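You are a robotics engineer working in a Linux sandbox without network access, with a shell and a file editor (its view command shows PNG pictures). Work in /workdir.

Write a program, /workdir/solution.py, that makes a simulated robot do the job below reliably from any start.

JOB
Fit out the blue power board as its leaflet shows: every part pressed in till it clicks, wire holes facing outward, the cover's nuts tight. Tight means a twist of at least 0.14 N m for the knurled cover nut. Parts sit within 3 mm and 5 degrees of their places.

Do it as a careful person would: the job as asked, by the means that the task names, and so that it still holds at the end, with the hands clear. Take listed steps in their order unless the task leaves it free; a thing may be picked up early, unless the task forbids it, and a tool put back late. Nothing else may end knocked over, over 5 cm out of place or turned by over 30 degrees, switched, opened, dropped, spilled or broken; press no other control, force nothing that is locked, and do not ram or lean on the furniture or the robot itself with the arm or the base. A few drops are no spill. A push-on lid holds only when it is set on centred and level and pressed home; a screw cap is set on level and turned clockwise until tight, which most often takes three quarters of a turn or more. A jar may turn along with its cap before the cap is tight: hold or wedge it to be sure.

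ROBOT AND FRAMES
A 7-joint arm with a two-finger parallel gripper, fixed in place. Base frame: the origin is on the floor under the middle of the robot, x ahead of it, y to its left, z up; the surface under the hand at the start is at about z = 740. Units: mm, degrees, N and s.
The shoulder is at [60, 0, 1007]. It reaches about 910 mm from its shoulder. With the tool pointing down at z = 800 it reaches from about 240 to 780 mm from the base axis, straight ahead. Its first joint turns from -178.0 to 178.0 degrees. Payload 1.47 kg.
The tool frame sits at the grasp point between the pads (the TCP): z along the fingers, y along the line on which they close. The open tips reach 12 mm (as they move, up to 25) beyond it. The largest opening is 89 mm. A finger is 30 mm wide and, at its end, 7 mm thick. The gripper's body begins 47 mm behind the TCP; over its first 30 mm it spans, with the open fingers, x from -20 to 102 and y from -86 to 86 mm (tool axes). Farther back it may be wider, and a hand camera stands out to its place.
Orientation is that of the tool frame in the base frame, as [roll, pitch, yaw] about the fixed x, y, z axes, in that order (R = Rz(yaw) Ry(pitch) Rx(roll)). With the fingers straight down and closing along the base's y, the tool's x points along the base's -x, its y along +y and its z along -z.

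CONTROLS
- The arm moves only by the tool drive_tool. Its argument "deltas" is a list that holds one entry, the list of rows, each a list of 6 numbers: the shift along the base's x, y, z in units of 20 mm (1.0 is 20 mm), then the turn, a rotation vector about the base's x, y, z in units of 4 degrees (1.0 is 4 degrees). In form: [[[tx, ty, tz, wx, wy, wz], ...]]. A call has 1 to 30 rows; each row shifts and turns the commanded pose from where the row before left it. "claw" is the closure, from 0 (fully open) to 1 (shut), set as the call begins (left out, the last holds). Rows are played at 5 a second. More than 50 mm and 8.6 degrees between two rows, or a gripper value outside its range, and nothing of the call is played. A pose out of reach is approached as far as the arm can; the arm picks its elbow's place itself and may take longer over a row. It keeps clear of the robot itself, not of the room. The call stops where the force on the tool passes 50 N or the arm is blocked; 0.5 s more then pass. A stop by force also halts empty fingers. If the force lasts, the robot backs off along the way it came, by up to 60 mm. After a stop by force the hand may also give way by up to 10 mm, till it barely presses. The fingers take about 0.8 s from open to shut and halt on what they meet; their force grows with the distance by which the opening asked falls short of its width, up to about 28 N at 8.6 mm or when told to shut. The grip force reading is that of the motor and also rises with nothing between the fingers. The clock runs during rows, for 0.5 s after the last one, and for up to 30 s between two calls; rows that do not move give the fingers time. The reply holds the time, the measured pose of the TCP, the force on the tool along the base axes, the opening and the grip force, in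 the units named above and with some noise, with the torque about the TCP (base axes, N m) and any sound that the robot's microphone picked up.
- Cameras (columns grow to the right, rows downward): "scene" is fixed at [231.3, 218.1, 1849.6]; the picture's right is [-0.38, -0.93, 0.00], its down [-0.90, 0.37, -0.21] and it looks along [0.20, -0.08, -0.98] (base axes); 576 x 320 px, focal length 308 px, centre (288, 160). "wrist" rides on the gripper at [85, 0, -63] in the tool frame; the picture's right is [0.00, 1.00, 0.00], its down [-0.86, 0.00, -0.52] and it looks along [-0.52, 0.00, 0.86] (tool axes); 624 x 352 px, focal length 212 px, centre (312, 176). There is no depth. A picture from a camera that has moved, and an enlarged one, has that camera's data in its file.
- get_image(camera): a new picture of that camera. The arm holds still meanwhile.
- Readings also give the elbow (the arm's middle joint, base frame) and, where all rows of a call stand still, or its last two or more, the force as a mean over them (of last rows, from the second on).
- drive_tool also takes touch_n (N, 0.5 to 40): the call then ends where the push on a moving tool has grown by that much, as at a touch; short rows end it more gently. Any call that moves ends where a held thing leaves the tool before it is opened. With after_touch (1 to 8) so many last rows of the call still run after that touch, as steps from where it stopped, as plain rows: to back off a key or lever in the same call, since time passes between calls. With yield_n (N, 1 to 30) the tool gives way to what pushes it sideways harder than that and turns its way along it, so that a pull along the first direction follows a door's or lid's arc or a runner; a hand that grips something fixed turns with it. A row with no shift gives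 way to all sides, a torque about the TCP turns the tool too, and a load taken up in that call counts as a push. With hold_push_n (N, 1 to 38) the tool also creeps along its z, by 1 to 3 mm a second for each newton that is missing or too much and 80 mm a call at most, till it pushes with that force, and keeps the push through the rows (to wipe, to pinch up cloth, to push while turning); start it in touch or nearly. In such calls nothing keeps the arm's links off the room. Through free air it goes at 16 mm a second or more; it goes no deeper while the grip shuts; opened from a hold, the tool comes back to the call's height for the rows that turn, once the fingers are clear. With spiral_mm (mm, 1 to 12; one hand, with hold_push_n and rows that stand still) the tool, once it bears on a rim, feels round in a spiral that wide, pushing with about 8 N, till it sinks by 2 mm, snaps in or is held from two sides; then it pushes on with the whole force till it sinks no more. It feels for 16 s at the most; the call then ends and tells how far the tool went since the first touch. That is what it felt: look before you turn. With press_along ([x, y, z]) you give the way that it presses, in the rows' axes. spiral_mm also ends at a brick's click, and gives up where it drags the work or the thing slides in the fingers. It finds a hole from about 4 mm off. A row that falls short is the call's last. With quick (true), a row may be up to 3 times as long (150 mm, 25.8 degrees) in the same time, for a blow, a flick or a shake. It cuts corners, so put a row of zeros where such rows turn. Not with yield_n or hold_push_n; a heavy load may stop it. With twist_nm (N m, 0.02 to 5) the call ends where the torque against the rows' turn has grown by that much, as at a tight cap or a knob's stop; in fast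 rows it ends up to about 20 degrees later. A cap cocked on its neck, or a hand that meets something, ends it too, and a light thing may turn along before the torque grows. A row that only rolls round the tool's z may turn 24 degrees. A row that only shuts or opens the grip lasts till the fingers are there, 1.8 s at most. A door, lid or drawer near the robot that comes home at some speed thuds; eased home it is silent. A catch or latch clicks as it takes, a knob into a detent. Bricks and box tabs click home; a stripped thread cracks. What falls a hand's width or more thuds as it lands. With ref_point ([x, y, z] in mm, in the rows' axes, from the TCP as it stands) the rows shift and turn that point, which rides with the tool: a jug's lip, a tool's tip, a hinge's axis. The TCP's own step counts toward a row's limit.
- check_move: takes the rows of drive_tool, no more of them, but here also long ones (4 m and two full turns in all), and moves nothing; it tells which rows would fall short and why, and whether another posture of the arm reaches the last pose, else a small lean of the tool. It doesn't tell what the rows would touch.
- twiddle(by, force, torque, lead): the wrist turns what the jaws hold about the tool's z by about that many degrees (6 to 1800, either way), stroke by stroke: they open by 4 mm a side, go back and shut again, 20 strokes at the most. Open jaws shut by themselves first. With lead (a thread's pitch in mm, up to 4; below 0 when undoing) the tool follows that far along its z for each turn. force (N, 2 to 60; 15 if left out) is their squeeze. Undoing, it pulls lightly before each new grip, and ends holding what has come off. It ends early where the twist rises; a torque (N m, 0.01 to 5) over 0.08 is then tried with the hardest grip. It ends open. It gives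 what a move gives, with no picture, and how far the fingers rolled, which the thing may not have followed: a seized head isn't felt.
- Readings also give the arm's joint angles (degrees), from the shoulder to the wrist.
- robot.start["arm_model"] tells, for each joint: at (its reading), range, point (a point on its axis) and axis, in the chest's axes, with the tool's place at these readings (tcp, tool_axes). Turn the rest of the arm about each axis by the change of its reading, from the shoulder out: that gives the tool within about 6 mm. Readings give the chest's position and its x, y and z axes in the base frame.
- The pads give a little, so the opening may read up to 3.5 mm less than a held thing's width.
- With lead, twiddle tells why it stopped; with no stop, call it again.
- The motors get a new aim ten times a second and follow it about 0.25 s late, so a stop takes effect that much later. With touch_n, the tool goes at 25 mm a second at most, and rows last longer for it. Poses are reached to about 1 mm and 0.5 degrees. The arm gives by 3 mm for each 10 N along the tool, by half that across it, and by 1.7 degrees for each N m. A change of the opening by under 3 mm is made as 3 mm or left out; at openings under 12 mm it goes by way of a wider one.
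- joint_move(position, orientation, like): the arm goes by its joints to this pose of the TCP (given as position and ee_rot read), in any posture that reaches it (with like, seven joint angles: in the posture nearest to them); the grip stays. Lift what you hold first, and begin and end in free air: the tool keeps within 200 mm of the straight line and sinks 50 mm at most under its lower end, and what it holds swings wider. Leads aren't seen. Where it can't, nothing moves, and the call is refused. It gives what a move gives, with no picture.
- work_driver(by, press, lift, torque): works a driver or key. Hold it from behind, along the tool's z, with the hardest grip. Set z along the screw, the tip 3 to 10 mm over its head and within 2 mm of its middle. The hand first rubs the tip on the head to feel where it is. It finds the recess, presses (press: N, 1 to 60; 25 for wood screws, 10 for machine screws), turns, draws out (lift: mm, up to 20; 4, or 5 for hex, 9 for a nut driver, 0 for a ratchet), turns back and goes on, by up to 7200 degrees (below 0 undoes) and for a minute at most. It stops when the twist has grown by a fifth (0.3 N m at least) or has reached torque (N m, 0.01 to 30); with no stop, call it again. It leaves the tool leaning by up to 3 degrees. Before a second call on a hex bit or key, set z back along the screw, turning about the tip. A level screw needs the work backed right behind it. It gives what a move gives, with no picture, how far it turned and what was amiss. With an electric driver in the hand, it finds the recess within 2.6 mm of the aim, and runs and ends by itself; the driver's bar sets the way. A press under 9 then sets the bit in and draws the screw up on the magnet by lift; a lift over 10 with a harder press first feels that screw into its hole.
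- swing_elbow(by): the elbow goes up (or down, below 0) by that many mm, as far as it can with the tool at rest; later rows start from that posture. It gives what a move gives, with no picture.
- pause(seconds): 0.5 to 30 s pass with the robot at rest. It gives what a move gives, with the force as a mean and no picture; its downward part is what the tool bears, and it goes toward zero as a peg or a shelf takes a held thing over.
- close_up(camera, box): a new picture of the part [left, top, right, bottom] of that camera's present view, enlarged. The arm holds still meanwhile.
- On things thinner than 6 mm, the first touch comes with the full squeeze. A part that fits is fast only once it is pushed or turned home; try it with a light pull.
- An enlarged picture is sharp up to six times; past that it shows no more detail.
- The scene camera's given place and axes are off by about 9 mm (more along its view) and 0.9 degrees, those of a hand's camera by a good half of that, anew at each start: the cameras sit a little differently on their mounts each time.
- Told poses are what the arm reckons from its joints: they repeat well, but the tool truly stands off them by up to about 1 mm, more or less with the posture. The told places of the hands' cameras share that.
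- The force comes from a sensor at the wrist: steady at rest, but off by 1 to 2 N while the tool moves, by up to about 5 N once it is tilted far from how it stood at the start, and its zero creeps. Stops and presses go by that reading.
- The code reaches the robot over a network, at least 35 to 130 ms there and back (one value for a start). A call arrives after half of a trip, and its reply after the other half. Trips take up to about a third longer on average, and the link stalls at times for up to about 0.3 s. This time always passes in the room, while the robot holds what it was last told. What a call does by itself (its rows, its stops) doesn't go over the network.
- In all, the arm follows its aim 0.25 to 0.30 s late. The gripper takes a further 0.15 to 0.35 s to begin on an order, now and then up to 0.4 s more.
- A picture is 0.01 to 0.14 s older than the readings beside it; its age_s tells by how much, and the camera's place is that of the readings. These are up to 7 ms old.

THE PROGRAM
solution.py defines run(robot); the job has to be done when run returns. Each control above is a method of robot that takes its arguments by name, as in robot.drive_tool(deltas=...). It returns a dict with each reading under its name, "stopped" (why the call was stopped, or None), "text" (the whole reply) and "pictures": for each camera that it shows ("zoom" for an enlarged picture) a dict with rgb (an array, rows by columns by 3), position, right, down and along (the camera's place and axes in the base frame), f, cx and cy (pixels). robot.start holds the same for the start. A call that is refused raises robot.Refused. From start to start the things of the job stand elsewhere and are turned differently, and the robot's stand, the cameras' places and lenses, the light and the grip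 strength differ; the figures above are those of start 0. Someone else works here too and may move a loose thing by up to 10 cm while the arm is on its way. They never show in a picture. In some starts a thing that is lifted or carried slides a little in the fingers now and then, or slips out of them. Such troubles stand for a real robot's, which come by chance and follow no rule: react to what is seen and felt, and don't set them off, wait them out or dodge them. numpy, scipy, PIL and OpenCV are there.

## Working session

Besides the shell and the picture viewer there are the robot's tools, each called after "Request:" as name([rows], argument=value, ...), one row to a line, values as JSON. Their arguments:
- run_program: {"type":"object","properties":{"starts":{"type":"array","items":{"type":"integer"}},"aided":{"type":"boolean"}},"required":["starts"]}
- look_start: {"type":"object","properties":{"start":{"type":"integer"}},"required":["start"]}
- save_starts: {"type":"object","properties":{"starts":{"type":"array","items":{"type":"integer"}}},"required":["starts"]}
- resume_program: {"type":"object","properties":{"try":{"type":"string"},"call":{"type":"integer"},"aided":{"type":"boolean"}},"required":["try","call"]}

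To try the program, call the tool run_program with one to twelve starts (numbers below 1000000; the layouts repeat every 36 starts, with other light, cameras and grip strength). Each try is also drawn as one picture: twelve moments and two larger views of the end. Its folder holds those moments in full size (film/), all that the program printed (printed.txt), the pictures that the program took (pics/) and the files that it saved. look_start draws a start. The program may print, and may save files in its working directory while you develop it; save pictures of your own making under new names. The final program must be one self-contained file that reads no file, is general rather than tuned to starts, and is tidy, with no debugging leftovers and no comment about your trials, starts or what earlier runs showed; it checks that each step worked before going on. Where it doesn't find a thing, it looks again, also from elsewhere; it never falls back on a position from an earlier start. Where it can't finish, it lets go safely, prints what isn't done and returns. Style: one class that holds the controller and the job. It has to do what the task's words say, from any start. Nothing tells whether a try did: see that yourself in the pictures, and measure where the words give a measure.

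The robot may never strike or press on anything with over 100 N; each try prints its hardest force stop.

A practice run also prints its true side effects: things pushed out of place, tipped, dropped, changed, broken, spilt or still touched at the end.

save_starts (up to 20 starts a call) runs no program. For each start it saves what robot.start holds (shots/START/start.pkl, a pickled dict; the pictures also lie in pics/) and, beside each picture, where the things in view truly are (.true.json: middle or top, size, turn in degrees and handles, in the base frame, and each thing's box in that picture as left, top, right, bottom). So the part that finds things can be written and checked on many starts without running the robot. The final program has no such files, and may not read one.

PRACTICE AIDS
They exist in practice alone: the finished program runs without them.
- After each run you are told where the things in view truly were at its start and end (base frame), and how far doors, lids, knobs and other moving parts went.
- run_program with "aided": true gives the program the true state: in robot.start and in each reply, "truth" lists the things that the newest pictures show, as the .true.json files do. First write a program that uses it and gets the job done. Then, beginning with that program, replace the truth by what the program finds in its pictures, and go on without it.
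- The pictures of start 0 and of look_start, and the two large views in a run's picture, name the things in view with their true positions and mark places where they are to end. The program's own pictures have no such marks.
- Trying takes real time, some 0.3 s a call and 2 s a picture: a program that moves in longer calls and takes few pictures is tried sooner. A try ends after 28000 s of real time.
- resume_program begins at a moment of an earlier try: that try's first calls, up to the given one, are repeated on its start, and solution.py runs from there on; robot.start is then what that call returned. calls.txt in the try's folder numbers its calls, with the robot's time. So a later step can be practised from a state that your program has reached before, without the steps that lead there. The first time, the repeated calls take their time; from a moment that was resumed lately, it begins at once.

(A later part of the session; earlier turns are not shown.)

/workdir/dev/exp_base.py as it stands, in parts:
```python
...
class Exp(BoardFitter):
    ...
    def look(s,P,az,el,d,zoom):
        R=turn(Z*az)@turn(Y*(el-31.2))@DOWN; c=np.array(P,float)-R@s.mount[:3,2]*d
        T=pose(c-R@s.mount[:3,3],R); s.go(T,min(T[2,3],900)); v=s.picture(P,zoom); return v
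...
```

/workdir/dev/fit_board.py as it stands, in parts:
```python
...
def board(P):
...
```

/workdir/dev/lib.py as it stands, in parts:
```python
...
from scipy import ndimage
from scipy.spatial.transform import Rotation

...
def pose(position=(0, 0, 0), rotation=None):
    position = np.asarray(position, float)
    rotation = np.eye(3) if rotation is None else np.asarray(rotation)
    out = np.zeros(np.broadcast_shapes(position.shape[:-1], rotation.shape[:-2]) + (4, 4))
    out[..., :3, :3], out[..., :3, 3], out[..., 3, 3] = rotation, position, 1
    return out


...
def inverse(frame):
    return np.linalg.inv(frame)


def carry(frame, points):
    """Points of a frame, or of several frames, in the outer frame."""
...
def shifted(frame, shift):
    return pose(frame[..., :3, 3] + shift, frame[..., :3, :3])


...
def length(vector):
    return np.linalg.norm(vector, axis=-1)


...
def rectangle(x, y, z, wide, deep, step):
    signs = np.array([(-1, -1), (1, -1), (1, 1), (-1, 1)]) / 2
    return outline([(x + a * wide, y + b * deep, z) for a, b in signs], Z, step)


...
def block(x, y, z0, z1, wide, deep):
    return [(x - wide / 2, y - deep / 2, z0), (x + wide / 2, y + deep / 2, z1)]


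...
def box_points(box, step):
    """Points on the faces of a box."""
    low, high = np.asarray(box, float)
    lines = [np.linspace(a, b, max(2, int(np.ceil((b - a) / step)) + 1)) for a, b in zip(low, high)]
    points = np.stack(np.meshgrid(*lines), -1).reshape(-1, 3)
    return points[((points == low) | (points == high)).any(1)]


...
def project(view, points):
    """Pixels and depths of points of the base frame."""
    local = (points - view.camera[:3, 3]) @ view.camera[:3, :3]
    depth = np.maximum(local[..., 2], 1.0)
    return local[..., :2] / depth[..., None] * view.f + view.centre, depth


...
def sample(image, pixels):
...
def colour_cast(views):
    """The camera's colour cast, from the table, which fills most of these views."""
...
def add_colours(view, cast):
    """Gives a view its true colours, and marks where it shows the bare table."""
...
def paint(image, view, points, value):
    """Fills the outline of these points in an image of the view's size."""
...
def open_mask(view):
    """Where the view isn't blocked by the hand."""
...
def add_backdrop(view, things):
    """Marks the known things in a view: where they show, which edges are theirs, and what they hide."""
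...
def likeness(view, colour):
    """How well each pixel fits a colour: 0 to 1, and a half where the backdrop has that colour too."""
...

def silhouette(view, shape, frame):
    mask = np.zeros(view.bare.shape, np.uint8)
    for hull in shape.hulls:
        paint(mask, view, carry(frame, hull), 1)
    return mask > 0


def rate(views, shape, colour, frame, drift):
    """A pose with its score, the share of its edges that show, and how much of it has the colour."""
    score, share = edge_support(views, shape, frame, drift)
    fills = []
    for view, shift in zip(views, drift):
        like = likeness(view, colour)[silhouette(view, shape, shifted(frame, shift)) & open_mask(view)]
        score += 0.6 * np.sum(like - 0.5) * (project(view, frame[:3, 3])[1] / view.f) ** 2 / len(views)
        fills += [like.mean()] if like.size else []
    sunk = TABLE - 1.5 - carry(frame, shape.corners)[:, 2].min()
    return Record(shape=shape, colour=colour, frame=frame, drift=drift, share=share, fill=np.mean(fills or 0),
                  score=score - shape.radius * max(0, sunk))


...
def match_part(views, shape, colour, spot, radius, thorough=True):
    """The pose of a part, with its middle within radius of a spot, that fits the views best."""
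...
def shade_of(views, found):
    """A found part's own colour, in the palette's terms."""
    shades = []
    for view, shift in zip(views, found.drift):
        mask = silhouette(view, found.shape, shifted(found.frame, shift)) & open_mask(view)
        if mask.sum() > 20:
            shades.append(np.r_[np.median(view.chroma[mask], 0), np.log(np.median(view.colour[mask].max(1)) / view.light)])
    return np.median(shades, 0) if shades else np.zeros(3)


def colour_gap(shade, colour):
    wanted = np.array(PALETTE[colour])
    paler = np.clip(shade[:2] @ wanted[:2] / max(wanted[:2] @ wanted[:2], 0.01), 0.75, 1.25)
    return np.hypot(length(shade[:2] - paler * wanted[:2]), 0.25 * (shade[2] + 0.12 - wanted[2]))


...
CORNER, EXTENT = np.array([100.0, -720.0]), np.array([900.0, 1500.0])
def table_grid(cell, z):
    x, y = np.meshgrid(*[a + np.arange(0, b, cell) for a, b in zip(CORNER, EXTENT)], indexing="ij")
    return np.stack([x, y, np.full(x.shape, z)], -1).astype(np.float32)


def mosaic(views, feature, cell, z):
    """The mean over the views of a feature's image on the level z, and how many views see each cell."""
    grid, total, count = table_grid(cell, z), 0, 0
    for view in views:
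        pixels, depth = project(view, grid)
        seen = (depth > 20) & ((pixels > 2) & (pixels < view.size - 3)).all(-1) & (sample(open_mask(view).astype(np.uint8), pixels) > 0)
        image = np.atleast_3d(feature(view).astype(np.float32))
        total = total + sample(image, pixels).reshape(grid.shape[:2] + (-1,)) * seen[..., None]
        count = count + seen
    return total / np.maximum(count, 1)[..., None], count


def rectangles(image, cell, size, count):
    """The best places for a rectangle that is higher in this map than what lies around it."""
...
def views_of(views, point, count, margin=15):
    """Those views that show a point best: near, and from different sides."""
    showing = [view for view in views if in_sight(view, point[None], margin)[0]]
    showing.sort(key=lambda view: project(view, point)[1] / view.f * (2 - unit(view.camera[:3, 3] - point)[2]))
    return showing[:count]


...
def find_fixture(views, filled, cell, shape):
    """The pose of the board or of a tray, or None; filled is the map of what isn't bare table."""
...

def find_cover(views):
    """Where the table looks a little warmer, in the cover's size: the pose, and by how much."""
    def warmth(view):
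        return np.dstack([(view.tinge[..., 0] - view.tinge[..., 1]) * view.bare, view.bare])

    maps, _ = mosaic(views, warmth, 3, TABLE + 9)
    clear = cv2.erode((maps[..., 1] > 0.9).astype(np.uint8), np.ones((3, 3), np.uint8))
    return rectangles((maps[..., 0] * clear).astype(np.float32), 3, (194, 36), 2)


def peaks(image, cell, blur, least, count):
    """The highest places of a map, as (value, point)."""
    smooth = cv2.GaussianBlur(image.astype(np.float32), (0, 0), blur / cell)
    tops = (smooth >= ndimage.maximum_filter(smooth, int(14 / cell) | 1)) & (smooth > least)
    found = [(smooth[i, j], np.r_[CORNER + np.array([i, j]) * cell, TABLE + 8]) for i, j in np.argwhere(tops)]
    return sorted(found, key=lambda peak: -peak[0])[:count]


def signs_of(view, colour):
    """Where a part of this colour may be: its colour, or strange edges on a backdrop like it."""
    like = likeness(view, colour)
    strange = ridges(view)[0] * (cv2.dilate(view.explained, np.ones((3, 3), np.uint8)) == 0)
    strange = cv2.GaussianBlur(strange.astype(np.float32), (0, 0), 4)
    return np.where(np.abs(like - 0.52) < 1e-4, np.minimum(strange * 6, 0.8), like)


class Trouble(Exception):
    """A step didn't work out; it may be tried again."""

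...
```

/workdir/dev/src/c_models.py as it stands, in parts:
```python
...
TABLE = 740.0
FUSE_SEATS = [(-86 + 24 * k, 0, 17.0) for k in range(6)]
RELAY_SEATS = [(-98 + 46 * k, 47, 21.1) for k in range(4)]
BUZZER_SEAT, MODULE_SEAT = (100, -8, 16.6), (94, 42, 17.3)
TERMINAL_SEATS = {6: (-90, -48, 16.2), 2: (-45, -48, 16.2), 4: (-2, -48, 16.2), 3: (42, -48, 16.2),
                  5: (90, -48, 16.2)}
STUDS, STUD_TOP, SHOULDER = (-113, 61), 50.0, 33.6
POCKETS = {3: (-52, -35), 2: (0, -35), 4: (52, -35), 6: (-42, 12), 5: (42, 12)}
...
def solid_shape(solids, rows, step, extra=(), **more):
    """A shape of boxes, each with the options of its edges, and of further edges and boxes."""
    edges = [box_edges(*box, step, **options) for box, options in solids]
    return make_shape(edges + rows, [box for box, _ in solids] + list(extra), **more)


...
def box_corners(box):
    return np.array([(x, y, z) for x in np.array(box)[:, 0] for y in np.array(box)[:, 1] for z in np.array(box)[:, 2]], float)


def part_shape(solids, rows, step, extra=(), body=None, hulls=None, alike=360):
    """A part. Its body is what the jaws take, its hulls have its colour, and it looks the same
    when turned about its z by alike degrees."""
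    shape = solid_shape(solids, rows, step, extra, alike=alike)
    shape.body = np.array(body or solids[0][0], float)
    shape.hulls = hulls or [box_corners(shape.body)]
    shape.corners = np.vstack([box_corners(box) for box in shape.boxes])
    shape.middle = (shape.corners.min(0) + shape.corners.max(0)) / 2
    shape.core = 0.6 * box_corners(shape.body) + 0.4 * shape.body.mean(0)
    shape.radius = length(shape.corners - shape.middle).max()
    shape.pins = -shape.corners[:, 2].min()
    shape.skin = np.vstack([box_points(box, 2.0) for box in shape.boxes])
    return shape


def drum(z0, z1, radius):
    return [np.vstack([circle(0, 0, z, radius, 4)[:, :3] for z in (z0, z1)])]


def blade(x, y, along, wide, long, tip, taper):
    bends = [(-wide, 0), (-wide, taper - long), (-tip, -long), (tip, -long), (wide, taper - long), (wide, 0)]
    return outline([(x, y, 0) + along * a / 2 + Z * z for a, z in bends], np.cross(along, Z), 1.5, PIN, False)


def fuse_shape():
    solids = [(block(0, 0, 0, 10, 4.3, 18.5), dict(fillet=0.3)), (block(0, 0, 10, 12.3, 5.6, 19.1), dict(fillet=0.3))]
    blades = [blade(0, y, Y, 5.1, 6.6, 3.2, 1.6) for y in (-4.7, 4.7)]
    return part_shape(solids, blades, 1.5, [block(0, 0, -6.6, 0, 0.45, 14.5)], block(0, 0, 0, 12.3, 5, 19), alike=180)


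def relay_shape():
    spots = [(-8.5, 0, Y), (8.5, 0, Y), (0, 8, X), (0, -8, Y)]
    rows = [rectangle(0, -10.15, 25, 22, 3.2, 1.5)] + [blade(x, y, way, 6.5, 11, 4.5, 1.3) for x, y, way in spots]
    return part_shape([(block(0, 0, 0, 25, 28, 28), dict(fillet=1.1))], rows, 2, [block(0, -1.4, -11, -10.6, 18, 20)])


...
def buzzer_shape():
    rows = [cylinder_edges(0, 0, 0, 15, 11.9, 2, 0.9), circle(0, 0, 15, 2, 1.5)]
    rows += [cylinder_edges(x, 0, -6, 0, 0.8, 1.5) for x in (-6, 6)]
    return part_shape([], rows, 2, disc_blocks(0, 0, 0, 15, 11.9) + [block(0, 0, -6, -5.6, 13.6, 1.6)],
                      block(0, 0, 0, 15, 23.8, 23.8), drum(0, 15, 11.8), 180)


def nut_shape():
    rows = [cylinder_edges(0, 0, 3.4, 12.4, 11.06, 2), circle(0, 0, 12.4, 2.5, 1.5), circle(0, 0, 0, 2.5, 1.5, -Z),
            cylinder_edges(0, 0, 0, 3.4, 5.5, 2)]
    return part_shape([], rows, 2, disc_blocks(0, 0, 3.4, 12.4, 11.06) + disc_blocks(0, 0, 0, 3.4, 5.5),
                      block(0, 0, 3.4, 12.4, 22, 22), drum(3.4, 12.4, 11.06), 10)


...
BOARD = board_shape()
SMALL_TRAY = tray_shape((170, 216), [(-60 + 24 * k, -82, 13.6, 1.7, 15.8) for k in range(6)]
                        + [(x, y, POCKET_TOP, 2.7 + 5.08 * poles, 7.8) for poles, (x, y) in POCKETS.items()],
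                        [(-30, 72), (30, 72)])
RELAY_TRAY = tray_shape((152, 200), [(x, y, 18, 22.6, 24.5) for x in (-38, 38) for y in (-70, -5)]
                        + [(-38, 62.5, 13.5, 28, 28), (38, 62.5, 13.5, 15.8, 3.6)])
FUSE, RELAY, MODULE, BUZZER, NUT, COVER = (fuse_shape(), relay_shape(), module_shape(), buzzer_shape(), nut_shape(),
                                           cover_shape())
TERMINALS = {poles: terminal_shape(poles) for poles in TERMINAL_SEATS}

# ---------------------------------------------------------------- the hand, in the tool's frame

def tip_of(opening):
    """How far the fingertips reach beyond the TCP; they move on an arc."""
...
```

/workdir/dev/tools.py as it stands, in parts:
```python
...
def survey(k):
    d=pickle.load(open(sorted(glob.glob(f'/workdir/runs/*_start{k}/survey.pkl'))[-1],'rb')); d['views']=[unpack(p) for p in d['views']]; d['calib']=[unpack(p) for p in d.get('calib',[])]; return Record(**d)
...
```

View /workdir/pics/a.png

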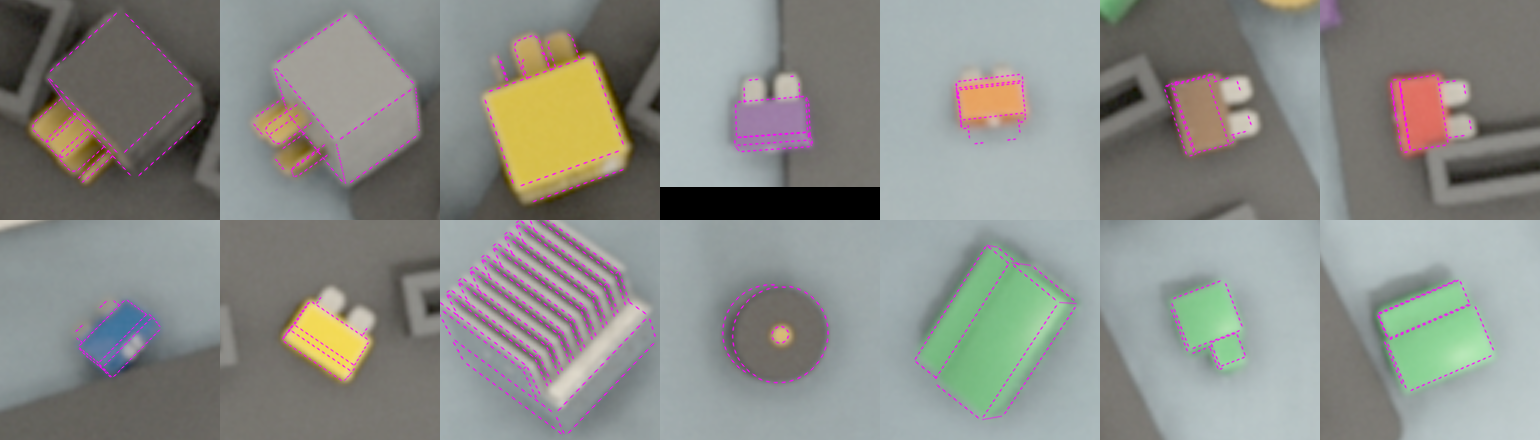

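```bash
cd /workdir && python3 - <<'EOF'
p='dev/src/c_models.py'; s=open(p).read()
s=s.replace('''def part_shape(solids, rows, step, extra=(), body=None, hulls=None, alike=360):
    """A part. Its body is what the jaws take, its hulls have its colour, and it looks the same
    when turned about its z by alike degrees."""
    shape = solid_shape(solids, rows, step, extra, alike=alike)''','''def part_shape(solids, rows, step, extra=(), body=None, hulls=None, alike=360, blades=(), metal=None, radial=False):
    """A part. Its body is what the jaws take, its hulls have its colour and its blades the metal's.
    It looks the same when turned about its z by alike degrees; if radial, its body is round."""
    shape = solid_shape(solids, rows + list(blades), step, extra, alike=alike, metal=metal, radial=radial,
                        blades=[samples[:, :3] for samples in blades])''')
s=s.replace("    shape.skin = np.vstack([box_points(box, 2.0) for box in shape.boxes])\n","")
s=s.replace('''    return part_shape(solids, blades, 1.5, [block(0, 0, -6.6, 0, 0.45, 14.5)], block(0, 0, 0, 12.3, 5, 19), alike=180)''','''    return part_shape(solids, [], 1.5, [block(0, 0, -6.6, 0, 0.45, 14.5)], block(0, 0, 0, 12.3, 5, 19), alike=180,
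                      blades=blades, metal="grey")''')
s=s.replace('''    rows = [rectangle(0, -10.15, 25, 22, 3.2, 1.5)] + [blade(x, y, way, 6.5, 11, 4.5, 1.3) for x, y, way in spots]
    return part_shape([(block(0, 0, 0, 25, 28, 28), dict(fillet=1.1))], rows, 2, [block(0, -1.4, -11, -10.6, 18, 20)])''','''    return part_shape([(block(0, 0, 0, 25, 28, 28), dict(fillet=1.1))], [rectangle(0, -10.15, 25, 22, 3.2, 1.5)], 2,
                      [block(0, -1.4, -11, -10.6, 18, 20)], metal="brass",
                      blades=[blade(x, y, way, 6.5, 11, 4.5, 1.3) for x, y, way in spots])''')
s=s.replace("drum(0, 15, 11.8), 180)","drum(0, 15, 11.8), 180, radial=True)").replace("drum(3.4, 12.4, 11.06), 10)","drum(3.4, 12.4, 11.06), 10, radial=True)")
s=s.replace('''

# ---------------------------------------------------------------- the hand''','''

def job_parts():
    """The leaflet's steps, each a list of parts with their seats on the board."""
    def part(name, shape, colour, seat):
        return Record(name=name, shape=shape, colour=colour, seat=pose(seat), frame=None, fitted=False)

    fuses = zip(("purple", "orange", "brown", "red", "blue", "yellow"), FUSE_SEATS)
    relays = zip(("black", "grey", "yellow", "teal"), RELAY_SEATS)
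    return [[part(f"{colour} fuse", FUSE, colour, seat) for colour, seat in fuses],
            [part("cover", COVER, None, (np.mean(STUDS), 0, COVER_REST))],
            [part(f"{side} nut", NUT, "brass", (x, 0, COVER_REST + 15)) for side, x in zip(("left", "right"), STUDS)],
            [part(f"{colour} relay", RELAY, colour, seat) for colour, seat in relays],
            [part("buzzer", BUZZER, "black", BUZZER_SEAT), part("module", MODULE, "grey", MODULE_SEAT)],
            [part(f"{poles} pole terminal", TERMINALS[poles], "green", seat) for poles, seat in TERMINAL_SEATS.items()]]


# ---------------------------------------------------------------- the hand''')
s=s.replace("STUDS, STUD_TOP, SHOULDER = (-113, 61), 50.0, 33.6","STUDS, STUD_TOP, SHOULDER, COVER_REST = (-113, 61), 50.0, 33.6, 21.6")
open(p,'w').write(s)
p='dev/src/e_search.py'; s=open(p).read()
s=s.replace('''def silhouette(view, shape, frame):
    mask = np.zeros(view.bare.shape, np.uint8)
    for hull in shape.hulls:
        paint(mask, view, carry(frame, hull), 1)
    return mask > 0
''','''def silhouette(view, hulls, frame):
    mask = np.zeros(view.bare.shape, np.uint8)
    for hull in hulls:
        paint(mask, view, carry(frame, hull), 1)
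    return (mask > 0) & open_mask(view)
''')
s=s.replace('''        like = likeness(view, colour)[silhouette(view, shape, shifted(frame, shift)) & open_mask(view)]
        score += 0.6 * np.sum(like - 0.5) * (project(view, frame[:3, 3])[1] / view.f) ** 2 / len(views)
        fills += [like.mean()] if like.size else []
''','''        body = silhouette(view, shape.hulls, shifted(frame, shift))
        area = np.sum(likeness(view, colour)[body] - 0.5)
        if shape.blades:
            area += np.sum(likeness(view, shape.metal)[silhouette(view, shape.blades, shifted(frame, shift)) & ~body] - 0.4)
        score += 0.6 * area * (project(view, frame[:3, 3])[1] / view.f) ** 2 / len(views)
        fills += [likeness(view, colour)[body].mean()] if body.any() else []
''')
s=s.replace("silhouette(view, found.shape, shifted(found.frame, shift)) & open_mask(view)","silhouette(view, found.shape.hulls, shifted(found.frame, shift))")
open(p,'w').write(s)
p='dev/src/a_geom.py'; s=open(p).read()
s=s.replace("from scipy.spatial","from scipy.optimize import linear_sum_assignment\nfrom scipy.spatial"); open(p,'w').write(s)
p='dev/src/g_world.py'; s=open(p).read()
old=s[s.index("def find_cover("):s.index("def peaks(")]
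s=s.replace(old,'''def find_cover(views):
    """The cover's pose on the table, which looks a little warmer through it, or None."""
    maps, _ = mosaic(views, lambda view: np.dstack([view.tinge @ (1, -1) * view.bare, view.bare]), 3, TABLE + 9)
    clear = cv2.erode((maps[..., 1] > 0.9).astype(np.uint8), np.ones((3, 3), np.uint8))
    contrast, frame = rectangles((maps[..., 0] * clear).astype(np.float32), 3, (194, 36), 1)[0]
    return frame if contrast > 0.03 else None


def carve(views):
    """Heights above the table, in cells of 4 mm, of all that is neither bare table nor a known thing."""
    for view in views:
        view.clear = cv2.morphologyEx((view.bare | (view.backdrop > 0)).astype(np.uint8), cv2.MORPH_OPEN,
                                      np.ones((5, 5), np.uint8))
    levels = (2, 10, 20, 30, 45, 65, 100, 150, 500)
    heights = solid = None
    for level, above in zip(levels, levels[1:]):
        share, count = mosaic(views, lambda view: view.clear, 4, TABLE + level)
        closed = share[..., 0] * count < 0.5
        if heights is None:
            heights, solid, doubtful = np.zeros(closed.shape, np.float32), closed, share[..., 0] < 0.95
        solid = solid & closed
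        heights[solid | closed & doubtful & (count > 0) & (level <= 30)] = above
    grid = table_grid(4, TABLE)
    heights[(grid[..., 0] < 290) & (np.abs(grid[..., 1]) < 450)] = 0
    return heights


''')
s+='''def plausible(found):
    """Whether a match is good enough; on a backdrop of the part's own colour only edges tell."""
    return found.share > 0.3 and (found.fill > 0.62 or found.fill > 0.38 and found.share > 0.4) and found.score > 8


def take_stock(views, missing, known, shunned):
    """Looks for the missing parts, away from the known ones, and gives each that it finds its pose.
    Shunned is a map, in cells of 2 mm, of where not to look."""
    colours = sorted({part.colour for part in missing})
    maps, _ = mosaic(views, lambda view: np.dstack([signs_of(view, colour) for colour in colours]), 2, TABLE + 8)
    maps = cv2.GaussianBlur((maps * ~shunned[..., None]).astype(np.float32), (0, 0), 1.6).reshape(maps.shape)
    taken, scores, matches = [(part.shape, part.frame) for part in known], [], []
    for value, spot in peaks(maps.max(2), 2, 0.33, 25 + 5 * len(missing)):
        near = views_of(views, spot, 4)
        if not near or any(within(shape, frame, spot, 5) for shape, frame in taken):
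            continue
        signs = dict(zip(colours, maps[tuple(((spot[:2] - CORNER) / 2).astype(int))]))
        tried = {}
        for part in missing:
            if signs[part.colour] > 0.6 * value and (id(part.shape), part.colour) not in tried:
                tried[id(part.shape), part.colour] = match_part(
                    near, part.shape, part.colour, spot, 4 + part.shape.radius * (0.3 if value > 0.85 else 0.6), False)
        best = max(tried.values(), key=lambda found: found.score)
        best = match_part(near, best.shape, best.colour, carry(best.frame, best.shape.middle), 4)
        tried[id(best.shape), best.colour] = best
        if not plausible(best) or any(within(shape, frame, carry(best.frame, best.shape.middle), 2) for shape, frame in taken):
            if DEBUG: print('   no',spot,round(value,2),best.colour,best.shape.radius.round(),best.score.round(),best.share.round(2),best.fill.round(2))
            continue
        taken.append((best.shape, best.frame))
        shade = shade_of(near, best)
        row = [tried.get((id(part.shape), part.colour)) for part in missing]
        scores.append([0 if found is None or found.score < 0.6 * best.score else
                       found.score * np.exp(-(colour_gap(shade, found.colour) / 0.3) ** 2) for found in row])
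        matches.append(row)
        if DEBUG: print('   yes',spot,round(value,2),best.colour,best.shape.radius.round(),best.score.round(),best.share.round(2),best.fill.round(2),shade,[int(x) for x in scores[-1] if x])
    for i, j in zip(*linear_sum_assignment(np.reshape(scores, (-1, len(missing))), maximize=True)):
        if scores[i][j] > 5:
            missing[j].frame = matches[i][j].frame


def within(shape, frame, point, margin):
    local = carry(inverse(frame), point)
    return bool((local > shape.corners.min(0) - margin).all() and (local < shape.corners.max(0) + margin).all())


DEBUG=False
'''
s=s.replace('''def peaks(image, cell, blur, least, count):
    """The highest places of a map, as (value, point)."""
    smooth = cv2.GaussianBlur(image.astype(np.float32), (0, 0), blur / cell)
    tops = (smooth >= ndimage.maximum_filter(smooth, int(14 / cell) | 1)) & (smooth > least)
    found = [(smooth[i, j], np.r_[CORNER + np.array([i, j]) * cell, TABLE + 8]) for i, j in np.argwhere(tops)]''','''def peaks(image, cell, least, count):
    """The highest places of a map, as (value, point)."""
    smooth = cv2.GaussianBlur(image, (0, 0), 4 / cell)
    tops = (smooth >= ndimage.maximum_filter(smooth, int(14 / cell) | 1)) & (image > least)
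    found = [(image[i, j], np.r_[CORNER + np.array([i, j]) * cell, TABLE + 8]) for i, j in np.argwhere(tops)]''')
s=s.replace('''        image = np.atleast_3d(feature(view).astype(np.float32))
        total = total + sample(image, pixels).reshape(grid.shape[:2] + (-1,)) * seen[..., None]
        count = count + seen
''','''        rows, columns = np.flatnonzero(seen.any(1)), np.flatnonzero(seen.any(0))
        image = np.atleast_3d(feature(view).astype(np.float32))
        total = np.zeros(grid.shape[:2] + image.shape[2:], np.float32) if total is None else total
        if seen.any():
            window = np.s_[rows[0]:rows[-1] + 1, columns[0]:columns[-1] + 1]
            values = [sample(image[..., k], pixels[window]) for k in range(image.shape[2])]
            total[window] += np.dstack(values) * seen[window][..., None]
        count = count + seen
''').replace("grid, total, count = table_grid(cell, z), 0, 0","grid, total, count = table_grid(cell, z), None, 0").replace("return total / np.maximum(count, 1)[..., None], count","return total / np.maximum(count, 1).astype(np.float32)[..., None], count")
open(p,'w').write(s)
EOF
python3 dev/build.py; cat > dev/t.py <<'EOF'
from tools import *
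import lib; lib.DEBUG=sys.argv[1]=='v'
NM={'finned converter module':'module','round alarm buzzer':'buzzer'}
I=[]
for k in map(int,sys.argv[2:]):
    d=survey(k); cast=colour_cast(d.views); [add_colours(v,cast) for v in d.views]; t=time.time()
    M=mosaic(d.views,lambda v:~v.bare,4,746)[0][...,0]; F=[(sh,find_fixture(d.views,M,4,sh)) for sh in(BOARD,SMALL_TRAY,RELAY_TRAY)]
    [add_backdrop(v,F) for v in d.views]; H=carve(d.views)
    lab,n=ndimage.label(cv2.morphologyEx((H>0).astype(np.uint8),cv2.MORPH_OPEN,np.ones((3,3),np.uint8))); big=(np.bincount(lab.ravel())*16>6000)[lab]&(lab>0)
    sh=cv2.resize(big.astype(np.uint8),None,fx=2,fy=2,interpolation=cv2.INTER_NEAREST)
    cv2.fillConvexPoly(sh,((carry(F[0][1],box_corners(BOARD.boxes[0]))[[0,2,6,4],:2]-CORNER)/2)[:,::-1].astype(np.int32),1); sh=cv2.dilate(sh,np.ones((3,3),np.uint8))>0
    parts=[p for st in job_parts() for p in st if p.colour]; t1=time.time()-t; take_stock(d.views,parts,[],sh)
    T={NM.get(th['name'],th['name'].replace(' blade','').replace('six','6').replace('two','2').replace('four','4')):np.array(th['centre']) for th in d.truth}
    print(k,round(t1),round(time.time()-t),'missing',[p.name for p in parts if p.frame is None],'off',[(p.name,(carry(p.frame,p.shape.middle)-T[p.name]).round().tolist()) for p in parts if p.frame is not None and p.name in T and length(carry(p.frame,p.shape.middle)-T[p.name])>6],flush=True)
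    [add_backdrop(v,F+[(p.shape,p.frame) for p in parts if p.frame is not None]) for v in d.views]; H=carve(d.views)
    pickle.dump(dict(F=[f for _,f in F],parts={p.name:p.frame for p in parts},H=H,cover=find_cover(d.views)),open(f'/workdir/dev/w{k}.pkl','wb'))
    im=cv2.resize(cv2.applyColorMap((np.sqrt(H/150).clip(0,1)*255).astype(np.uint8),cv2.COLORMAP_TURBO)[::-1,::-1,::-1],None,fx=2,fy=2,interpolation=0).copy()
    for p in parts:
        if p.frame is not None: c=(EXTENT-(p.frame[:2,3]-CORNER))/2; cv2.putText(im,p.name[:2]+p.name.split()[-1][0],(int(c[1])-10,int(c[0])+4),0,.35,(255,255,255))
    I.append(im)
grid(I,'/workdir/pics/a.png',2)
EOF
cd dev; python3 t.py v 14 | cut -c1-170
```

```text
   yes [100. 196. 748.] 1.0 grey 31.0 627.0 0.54 1.0 [-0.01 -0.   -0.38] [620]
   yes [ 156. -112.  748.] 1.0 grey 31.0 530.0 0.69 0.93 [-0.01 -0.   -0.76] [448]
   yes [ 498. -258.  748.] 1.0 green 18.0 189.0 0.52 0.98 [-0.75 -0.5  -0.15] [114, 184, 146, 153]
   yes [140. 256. 748.] 1.0 grey 31.0 543.0 0.7 0.99 [-0.02 -0.01 -0.27] [188, 351, 541]
   yes [432. -96. 748.] 1.0 green 22.0 287.0 0.49 0.95 [-0.74 -0.5  -0.02] [286, 206, 238]
   yes [ 636. -216.  748.] 1.0 green 20.0 269.0 0.51 1.0 [-0.78 -0.54  0.05] [245, 223, 179, 269]
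   yes [ 142. -252.  748.] 1.0 grey 31.0 534.0 0.52 0.97 [-0.02 -0.01 -0.43] [213, 323, 523]
   yes [528. 392. 748.] 1.0 yellow 27.0 383.0 0.59 0.94 [ 0.15 -1.42  0.37] [380]
   yes [150. 196. 748.] 1.0 grey 31.0 486.0 0.32 0.97 [-0.01 -0.01 -0.78] [282, 268, 402]
   no [162. 418. 748.] 1.0 brown 14.0 46.0 0.17 1.0
   no [144. 430. 748.] 1.0 brown 14.0 71.0 0.13 1.0
   no [100. 430. 748.] 1.0 brown 14.0 77.0 0.13 1.0
   no [134. 180. 748.] 1.0 grey 31.0 536.0 0.2 1.0
   no [150. 126. 748.] 1.0 grey 31.0 441.0 0.08 0.96
   yes [602. -32. 748.] 1.0 green 16.0 177.0 0.46 0.96 [-0.76 -0.52  0.14] [125, 128, 176]
   no [144. 152. 748.] 1.0 grey 31.0 486.0 0.09 0.99
   no [118. 408. 748.] 1.0 brown 14.0 56.0 0.16 1.0
   no [100. 412. 748.] 1.0 brown 14.0 74.0 0.12 1.0
   yes [638. 472. 748.] 1.0 teal 27.0 410.0 0.51 0.91 [-0.92 -0.02 -0.18] [409]
   no [168. 386. 748.] 1.0 brown 14.0 74.0 0.19 0.99
   no [ 100. -296.  748.] 1.0 brown 14.0 31.0 0.12 0.99
   no [140. 332. 748.] 1.0 brown 14.0 48.0 0.15 0.99
   no [100. 336. 748.] 1.0 brown 14.0 51.0 0.14 1.0
   no [ 100. -222.  748.] 1.0 brown 14.0 70.0 0.27 0.99
   yes [134. 362. 748.] 1.0 brown 14.0 91.0 0.37 0.99 [ 0.15 -0.13  0.4 ] [51]
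   no [102. 384. 748.] 1.0 brown 14.0 49.0 0.11 0.99
   no [114. 312. 748.] 1.0 brown 14.0 67.0 0.15 0.99
   yes [796. 364. 748.] 1.0 grey 31.0 419.0 0.4 0.78 [-0.04  0.   -0.18] [154, 328, 415]
   yes [ 100. -390.  748.] 1.0 brown 14.0 95.0 0.37 0.99 [ 0.14 -0.12  0.35] [54]
   yes [ 108. -262.  748.] 1.0 brown 14.0 59.0 0.36 0.87 [ 0.14 -0.13  0.23] [37]
   no [ 114. -338.  748.] 1.0 brown 14.0 70.0 0.15 0.99
   no [100. 274. 748.] 1.0 brown 14.0 72.0 0.24 0.98
   yes [478. 410. 748.] 1.0 black 27.0 411.0 0.59 0.91 [-0.04  0.01 -0.07] [161, 396]
   no [100. 318. 748.] 1.0 brown 14.0 74.0 0.18 0.99
   no [ 100. -352.  748.] 1.0 brown 14.0 69.0 0.18 0.99
   yes [ 610. -260.  748.] 0.99 brass 13.0 166.0 0.67 0.94 [ 0.2  -0.81  0.17] [164, 164]
   no [ 100. -416.  748.] 0.99 brown 14.0 75.0 0.16 0.99
   yes [ 560. -266.  748.] 0.99 green 15.0 138.0 0.48 0.93 [-0.73 -0.48 -0.03] [137]
   no [102. 366. 748.] 0.99 brown 14.0 73.0 0.22 0.98
   yes [558. -80. 748.] 0.99 brass 13.0 147.0 0.64 0.99 [ 0.2  -0.82  0.26] [144, 144]
   no [ 142. -340.  748.] 0.99 brown 14.0 65.0 0.1 0.98
   no [168. 322. 748.] 0.98 brown 14.0 59.0 0.16 0.95
   no [ 138. -310.  748.] 0.98 brown 14.0 79.0 0.26 0.98
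   no [ 140. -428.  748.] 0.98 brown 14.0 80.0 0.2 0.96
   no [ 178. -432.  748.] 0.98 brown 14.0 53.0 0.18 0.87
   yes [ 584. -222.  748.] 0.98 brown 14.0 109.0 0.54 0.96 [ 0.28 -0.28 -0.26] [21, 108]
   yes [614. -94. 748.] 0.98 red 14.0 88.0 0.37 0.92 [ 0.95 -0.09  0.1 ] [87]
   yes [ 590. -160.  748.] 0.97 yellow 14.0 88.0 0.37 0.94 [ 0.14 -1.12  0.29] [88]
   no [ 172. -316.  748.] 0.97 brown 14.0 60.0 0.15 0.94
   yes [ 168. -374.  748.] 0.96 brown 14.0 97.0 0.4 0.95 [ 0.12 -0.11  0.32] [53]
   yes [646. -68. 748.] 0.96 purple 14.0 98.0 0.42 0.9 [ 0.27  0.5  -0.02] [97]
   yes [544. 334. 748.] 0.96 brass 13.0 94.0 0.41 0.93 [ 0.22 -0.72 -0.57] [63, 63]
   yes [ 168. -394.  748.] 0.96 brown 14.0 65.0 0.36 0.94 [ 0.12 -0.11  0.36] [33]
   yes [ 100. -170.  748.] 0.95 grey 31.0 526.0 0.58 0.89 [ 0.04 -0.05 -1.11] [297]
   yes [ 184. -146.  748.] 0.94 brown 14.0 48.0 0.4 0.82 [ 0.12 -0.12  0.18] [30]
   yes [ 768. -270.  748.] 0.93 orange 14.0 65.0 0.44 0.71 [ 0.5  -0.47  0.3 ] [58]
   no [176. 228. 748.] 0.87 brown 14.0 66.0 0.29 0.83
   no [152. 230. 748.] 0.84 black 27.0 257.0 0.16 0.97
   yes [ 700. -140.  748.] 0.81 blue 14.0 75.0 0.4 0.85 [-0.45  0.47  0.09] [74]
   no [578. 340. 748.] 0.8 black 16.0 -2.0 0.24 0.52
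   no [ 126. -158.  748.] 0.79 grey 31.0 548.0 0.57 0.89
   no [534. 358. 748.] 0.78 black 27.0 18.0 0.27 0.51
   yes [554. 310. 748.] 0.78 black 27.0 34.0 0.46 0.43 [ 0.01 -0.02 -1.15] [33, 17]
   no [ 600. -174.  748.] 0.78 black 27.0 -49.0 0.13 0.49
   no [488. 336. 748.] 0.78 black 27.0 3.0 0.28 0.52
   no [644. 300. 748.] 0.78 black 16.0 1.0 0.29 0.52
   no [646. 376. 748.] 0.77 black 16.0 2.0 0.34 0.52
   no [178. 264. 748.] 0.77 grey 31.0 196.0 0.44 0.63
   no [ 160. -158.  748.] 0.77 grey 31.0 290.0 0.15 0.9
   no [516. 362. 748.] 0.77 black 16.0 -10.0 0.3 0.46
   no [ 610. -112.  748.] 0.77 black 16.0 -2.0 0.2 0.52
   no [602. 368. 748.] 0.76 black 16.0 -0.0 0.26 0.52
   no [502. 262. 748.] 0.75 black 27.0 -0.0 0.28 0.52
   no [578. 312. 748.] 0.74 black 16.0 -3.0 0.22 0.52
   no [560. 386. 748.] 0.74 black 16.0 -1.0 0.23 0.52
   no [520. 282. 748.] 0.74 black 16.0 4.0 0.32 0.52
   no [622. 392. 748.] 0.74 black 16.0 0.0 0.28 0.52
   no [ 584. -114.  748.] 0.73 black 16.0 5.0 0.36 0.52
   no [ 516. -114.  748.] 0.73 black 27.0 -4.0 0.26 0.52
   no [516. -92. 748.] 0.73 black 16.0 -4.0 0.25 0.52
   no [ 560. -208.  748.] 0.73 black 16.0 -5.0 0.21 0.52
   no [568. 268. 748.] 0.73 black 16.0 4.0 0.27 0.52
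   no [ 176. -268.  748.] 0.73 grey 31.0 187.0 0.33 0.62
   no [544. 288. 748.] 0.72 black 27.0 4.0 0.26 0.52
   no [ 560. -106.  748.] 0.72 black 16.0 -1.0 0.33 0.52
   no [ 560. -150.  748.] 0.72 black 16.0 -1.0 0.25 0.52
   no [620. 348. 748.] 0.71 black 27.0 -4.0 0.3 0.52
   no [472. 356. 748.] 0.71 black 27.0 88.0 0.18 0.65
   no [480. 276. 748.] 0.71 black 27.0 5.0 0.31 0.52
   no [496. 300. 748.] 0.71 black 16.0 3.0 0.36 0.52
   no [ 516. -164.  748.] 0.7 black 27.0 -5.0 0.23 0.52
   no [ 508. -206.  748.] 0.7 black 16.0 -7.0 0.16 0.52
   no [ 172. -182.  748.] 0.7 grey 31.0 59.0 0.22 0.6
   no [ 584. -194.  748.] 0.7 black 16.0 1.0 0.28 0.52
   no [ 514. -138.  748.] 0.69 black 16.0 -7.0 0.17 0.52
   no [ 610. -204.  748.] 0.69 black 16.0 0.0 0.31 0.52
   no [596. -90. 748.] 0.68 black 16.0 0.0 0.31 0.52
   no [ 512. -184.  748.] 0.68 black 27.0 -5.0 0.26 0.52
   no [ 538. -102.  748.] 0.68 black 16.0 0.0 0.33 0.51
   no [ 178. -220.  748.] 0.67 black 27.0 108.0 0.14 0.63
   no [622. 294. 748.] 0.66 black 16.0 7.0 0.34 0.52
   no [ 538. -214.  748.] 0.66 black 16.0 -5.0 0.2 0.52
   yes [402. 302. 748.] 0.64 black 16.0 134.0 0.7 0.75 [-0.   -0.01 -1.04] [131]
   no [ 536. -158.  748.] 0.59 black 16.0 -2.0 0.24 0.52
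   no [400. 518. 748.] 0.53 blue 14.0 -14.0 0.0 0.53
   no [396. 490. 748.] 0.53 blue 14.0 -15.0 0.01 0.52
   no [366. 468. 748.] 0.52 blue 14.0 -14.0 0.01 0.53
   no [476. 570. 748.] 0.52 blue 14.0 -19.0 0.0 0.52
   no [514. 530. 748.] 0.52 blue 14.0 -15.0 0.02 0.52
   no [372. 504. 748.] 0.52 blue 14.0 -14.0 0.0 0.52
   no [454. 550. 748.] 0.51 blue 14.0 -15.0 0.0 0.51
   no [428. 446. 748.] 0.51 blue 14.0 -15.0 0.01 0.51
   no [494. 546. 748.] 0.5 blue 14.0 -17.0 0.0 0.5
14 4 145 missing [] off [('yellow fuse', [-4.0, 5.0, 1.0]), ('black relay', [-395.0, -123.0, -3.0]), ('module', [-691.0, -147.0, 10.0])]
```

```bash
cd /workdir; ls dev dev/src; wc -l dev/src/*.py
```

```text
dev:
ba0.py
ba1.py
base0.py
build.py
exp1.py
exp_base.py
fit_board.py
fit_fing.py
fit_parts.py
fit_trays.py
h0.npy
h1.pkl
lib.py
mont.py
mount0.npy
ortho.py
show.py
src
t.py
tools.py
w14.pkl

dev/src:
a_geom.py
b_shape.py
c_models.py
d_view.py
d_w_colour.py
e_search.py
f_arm.py
g_world.py
m_control.py
   79 dev/src/a_geom.py
  126 dev/src/b_shape.py
  188 dev/src/c_models.py
  155 dev/src/d_view.py
   94 dev/src/d_w_colour.py
  206 dev/src/e_search.py
  104 dev/src/f_arm.py
  167 dev/src/g_world.py
   87 dev/src/m_control.py
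 1206 total
```

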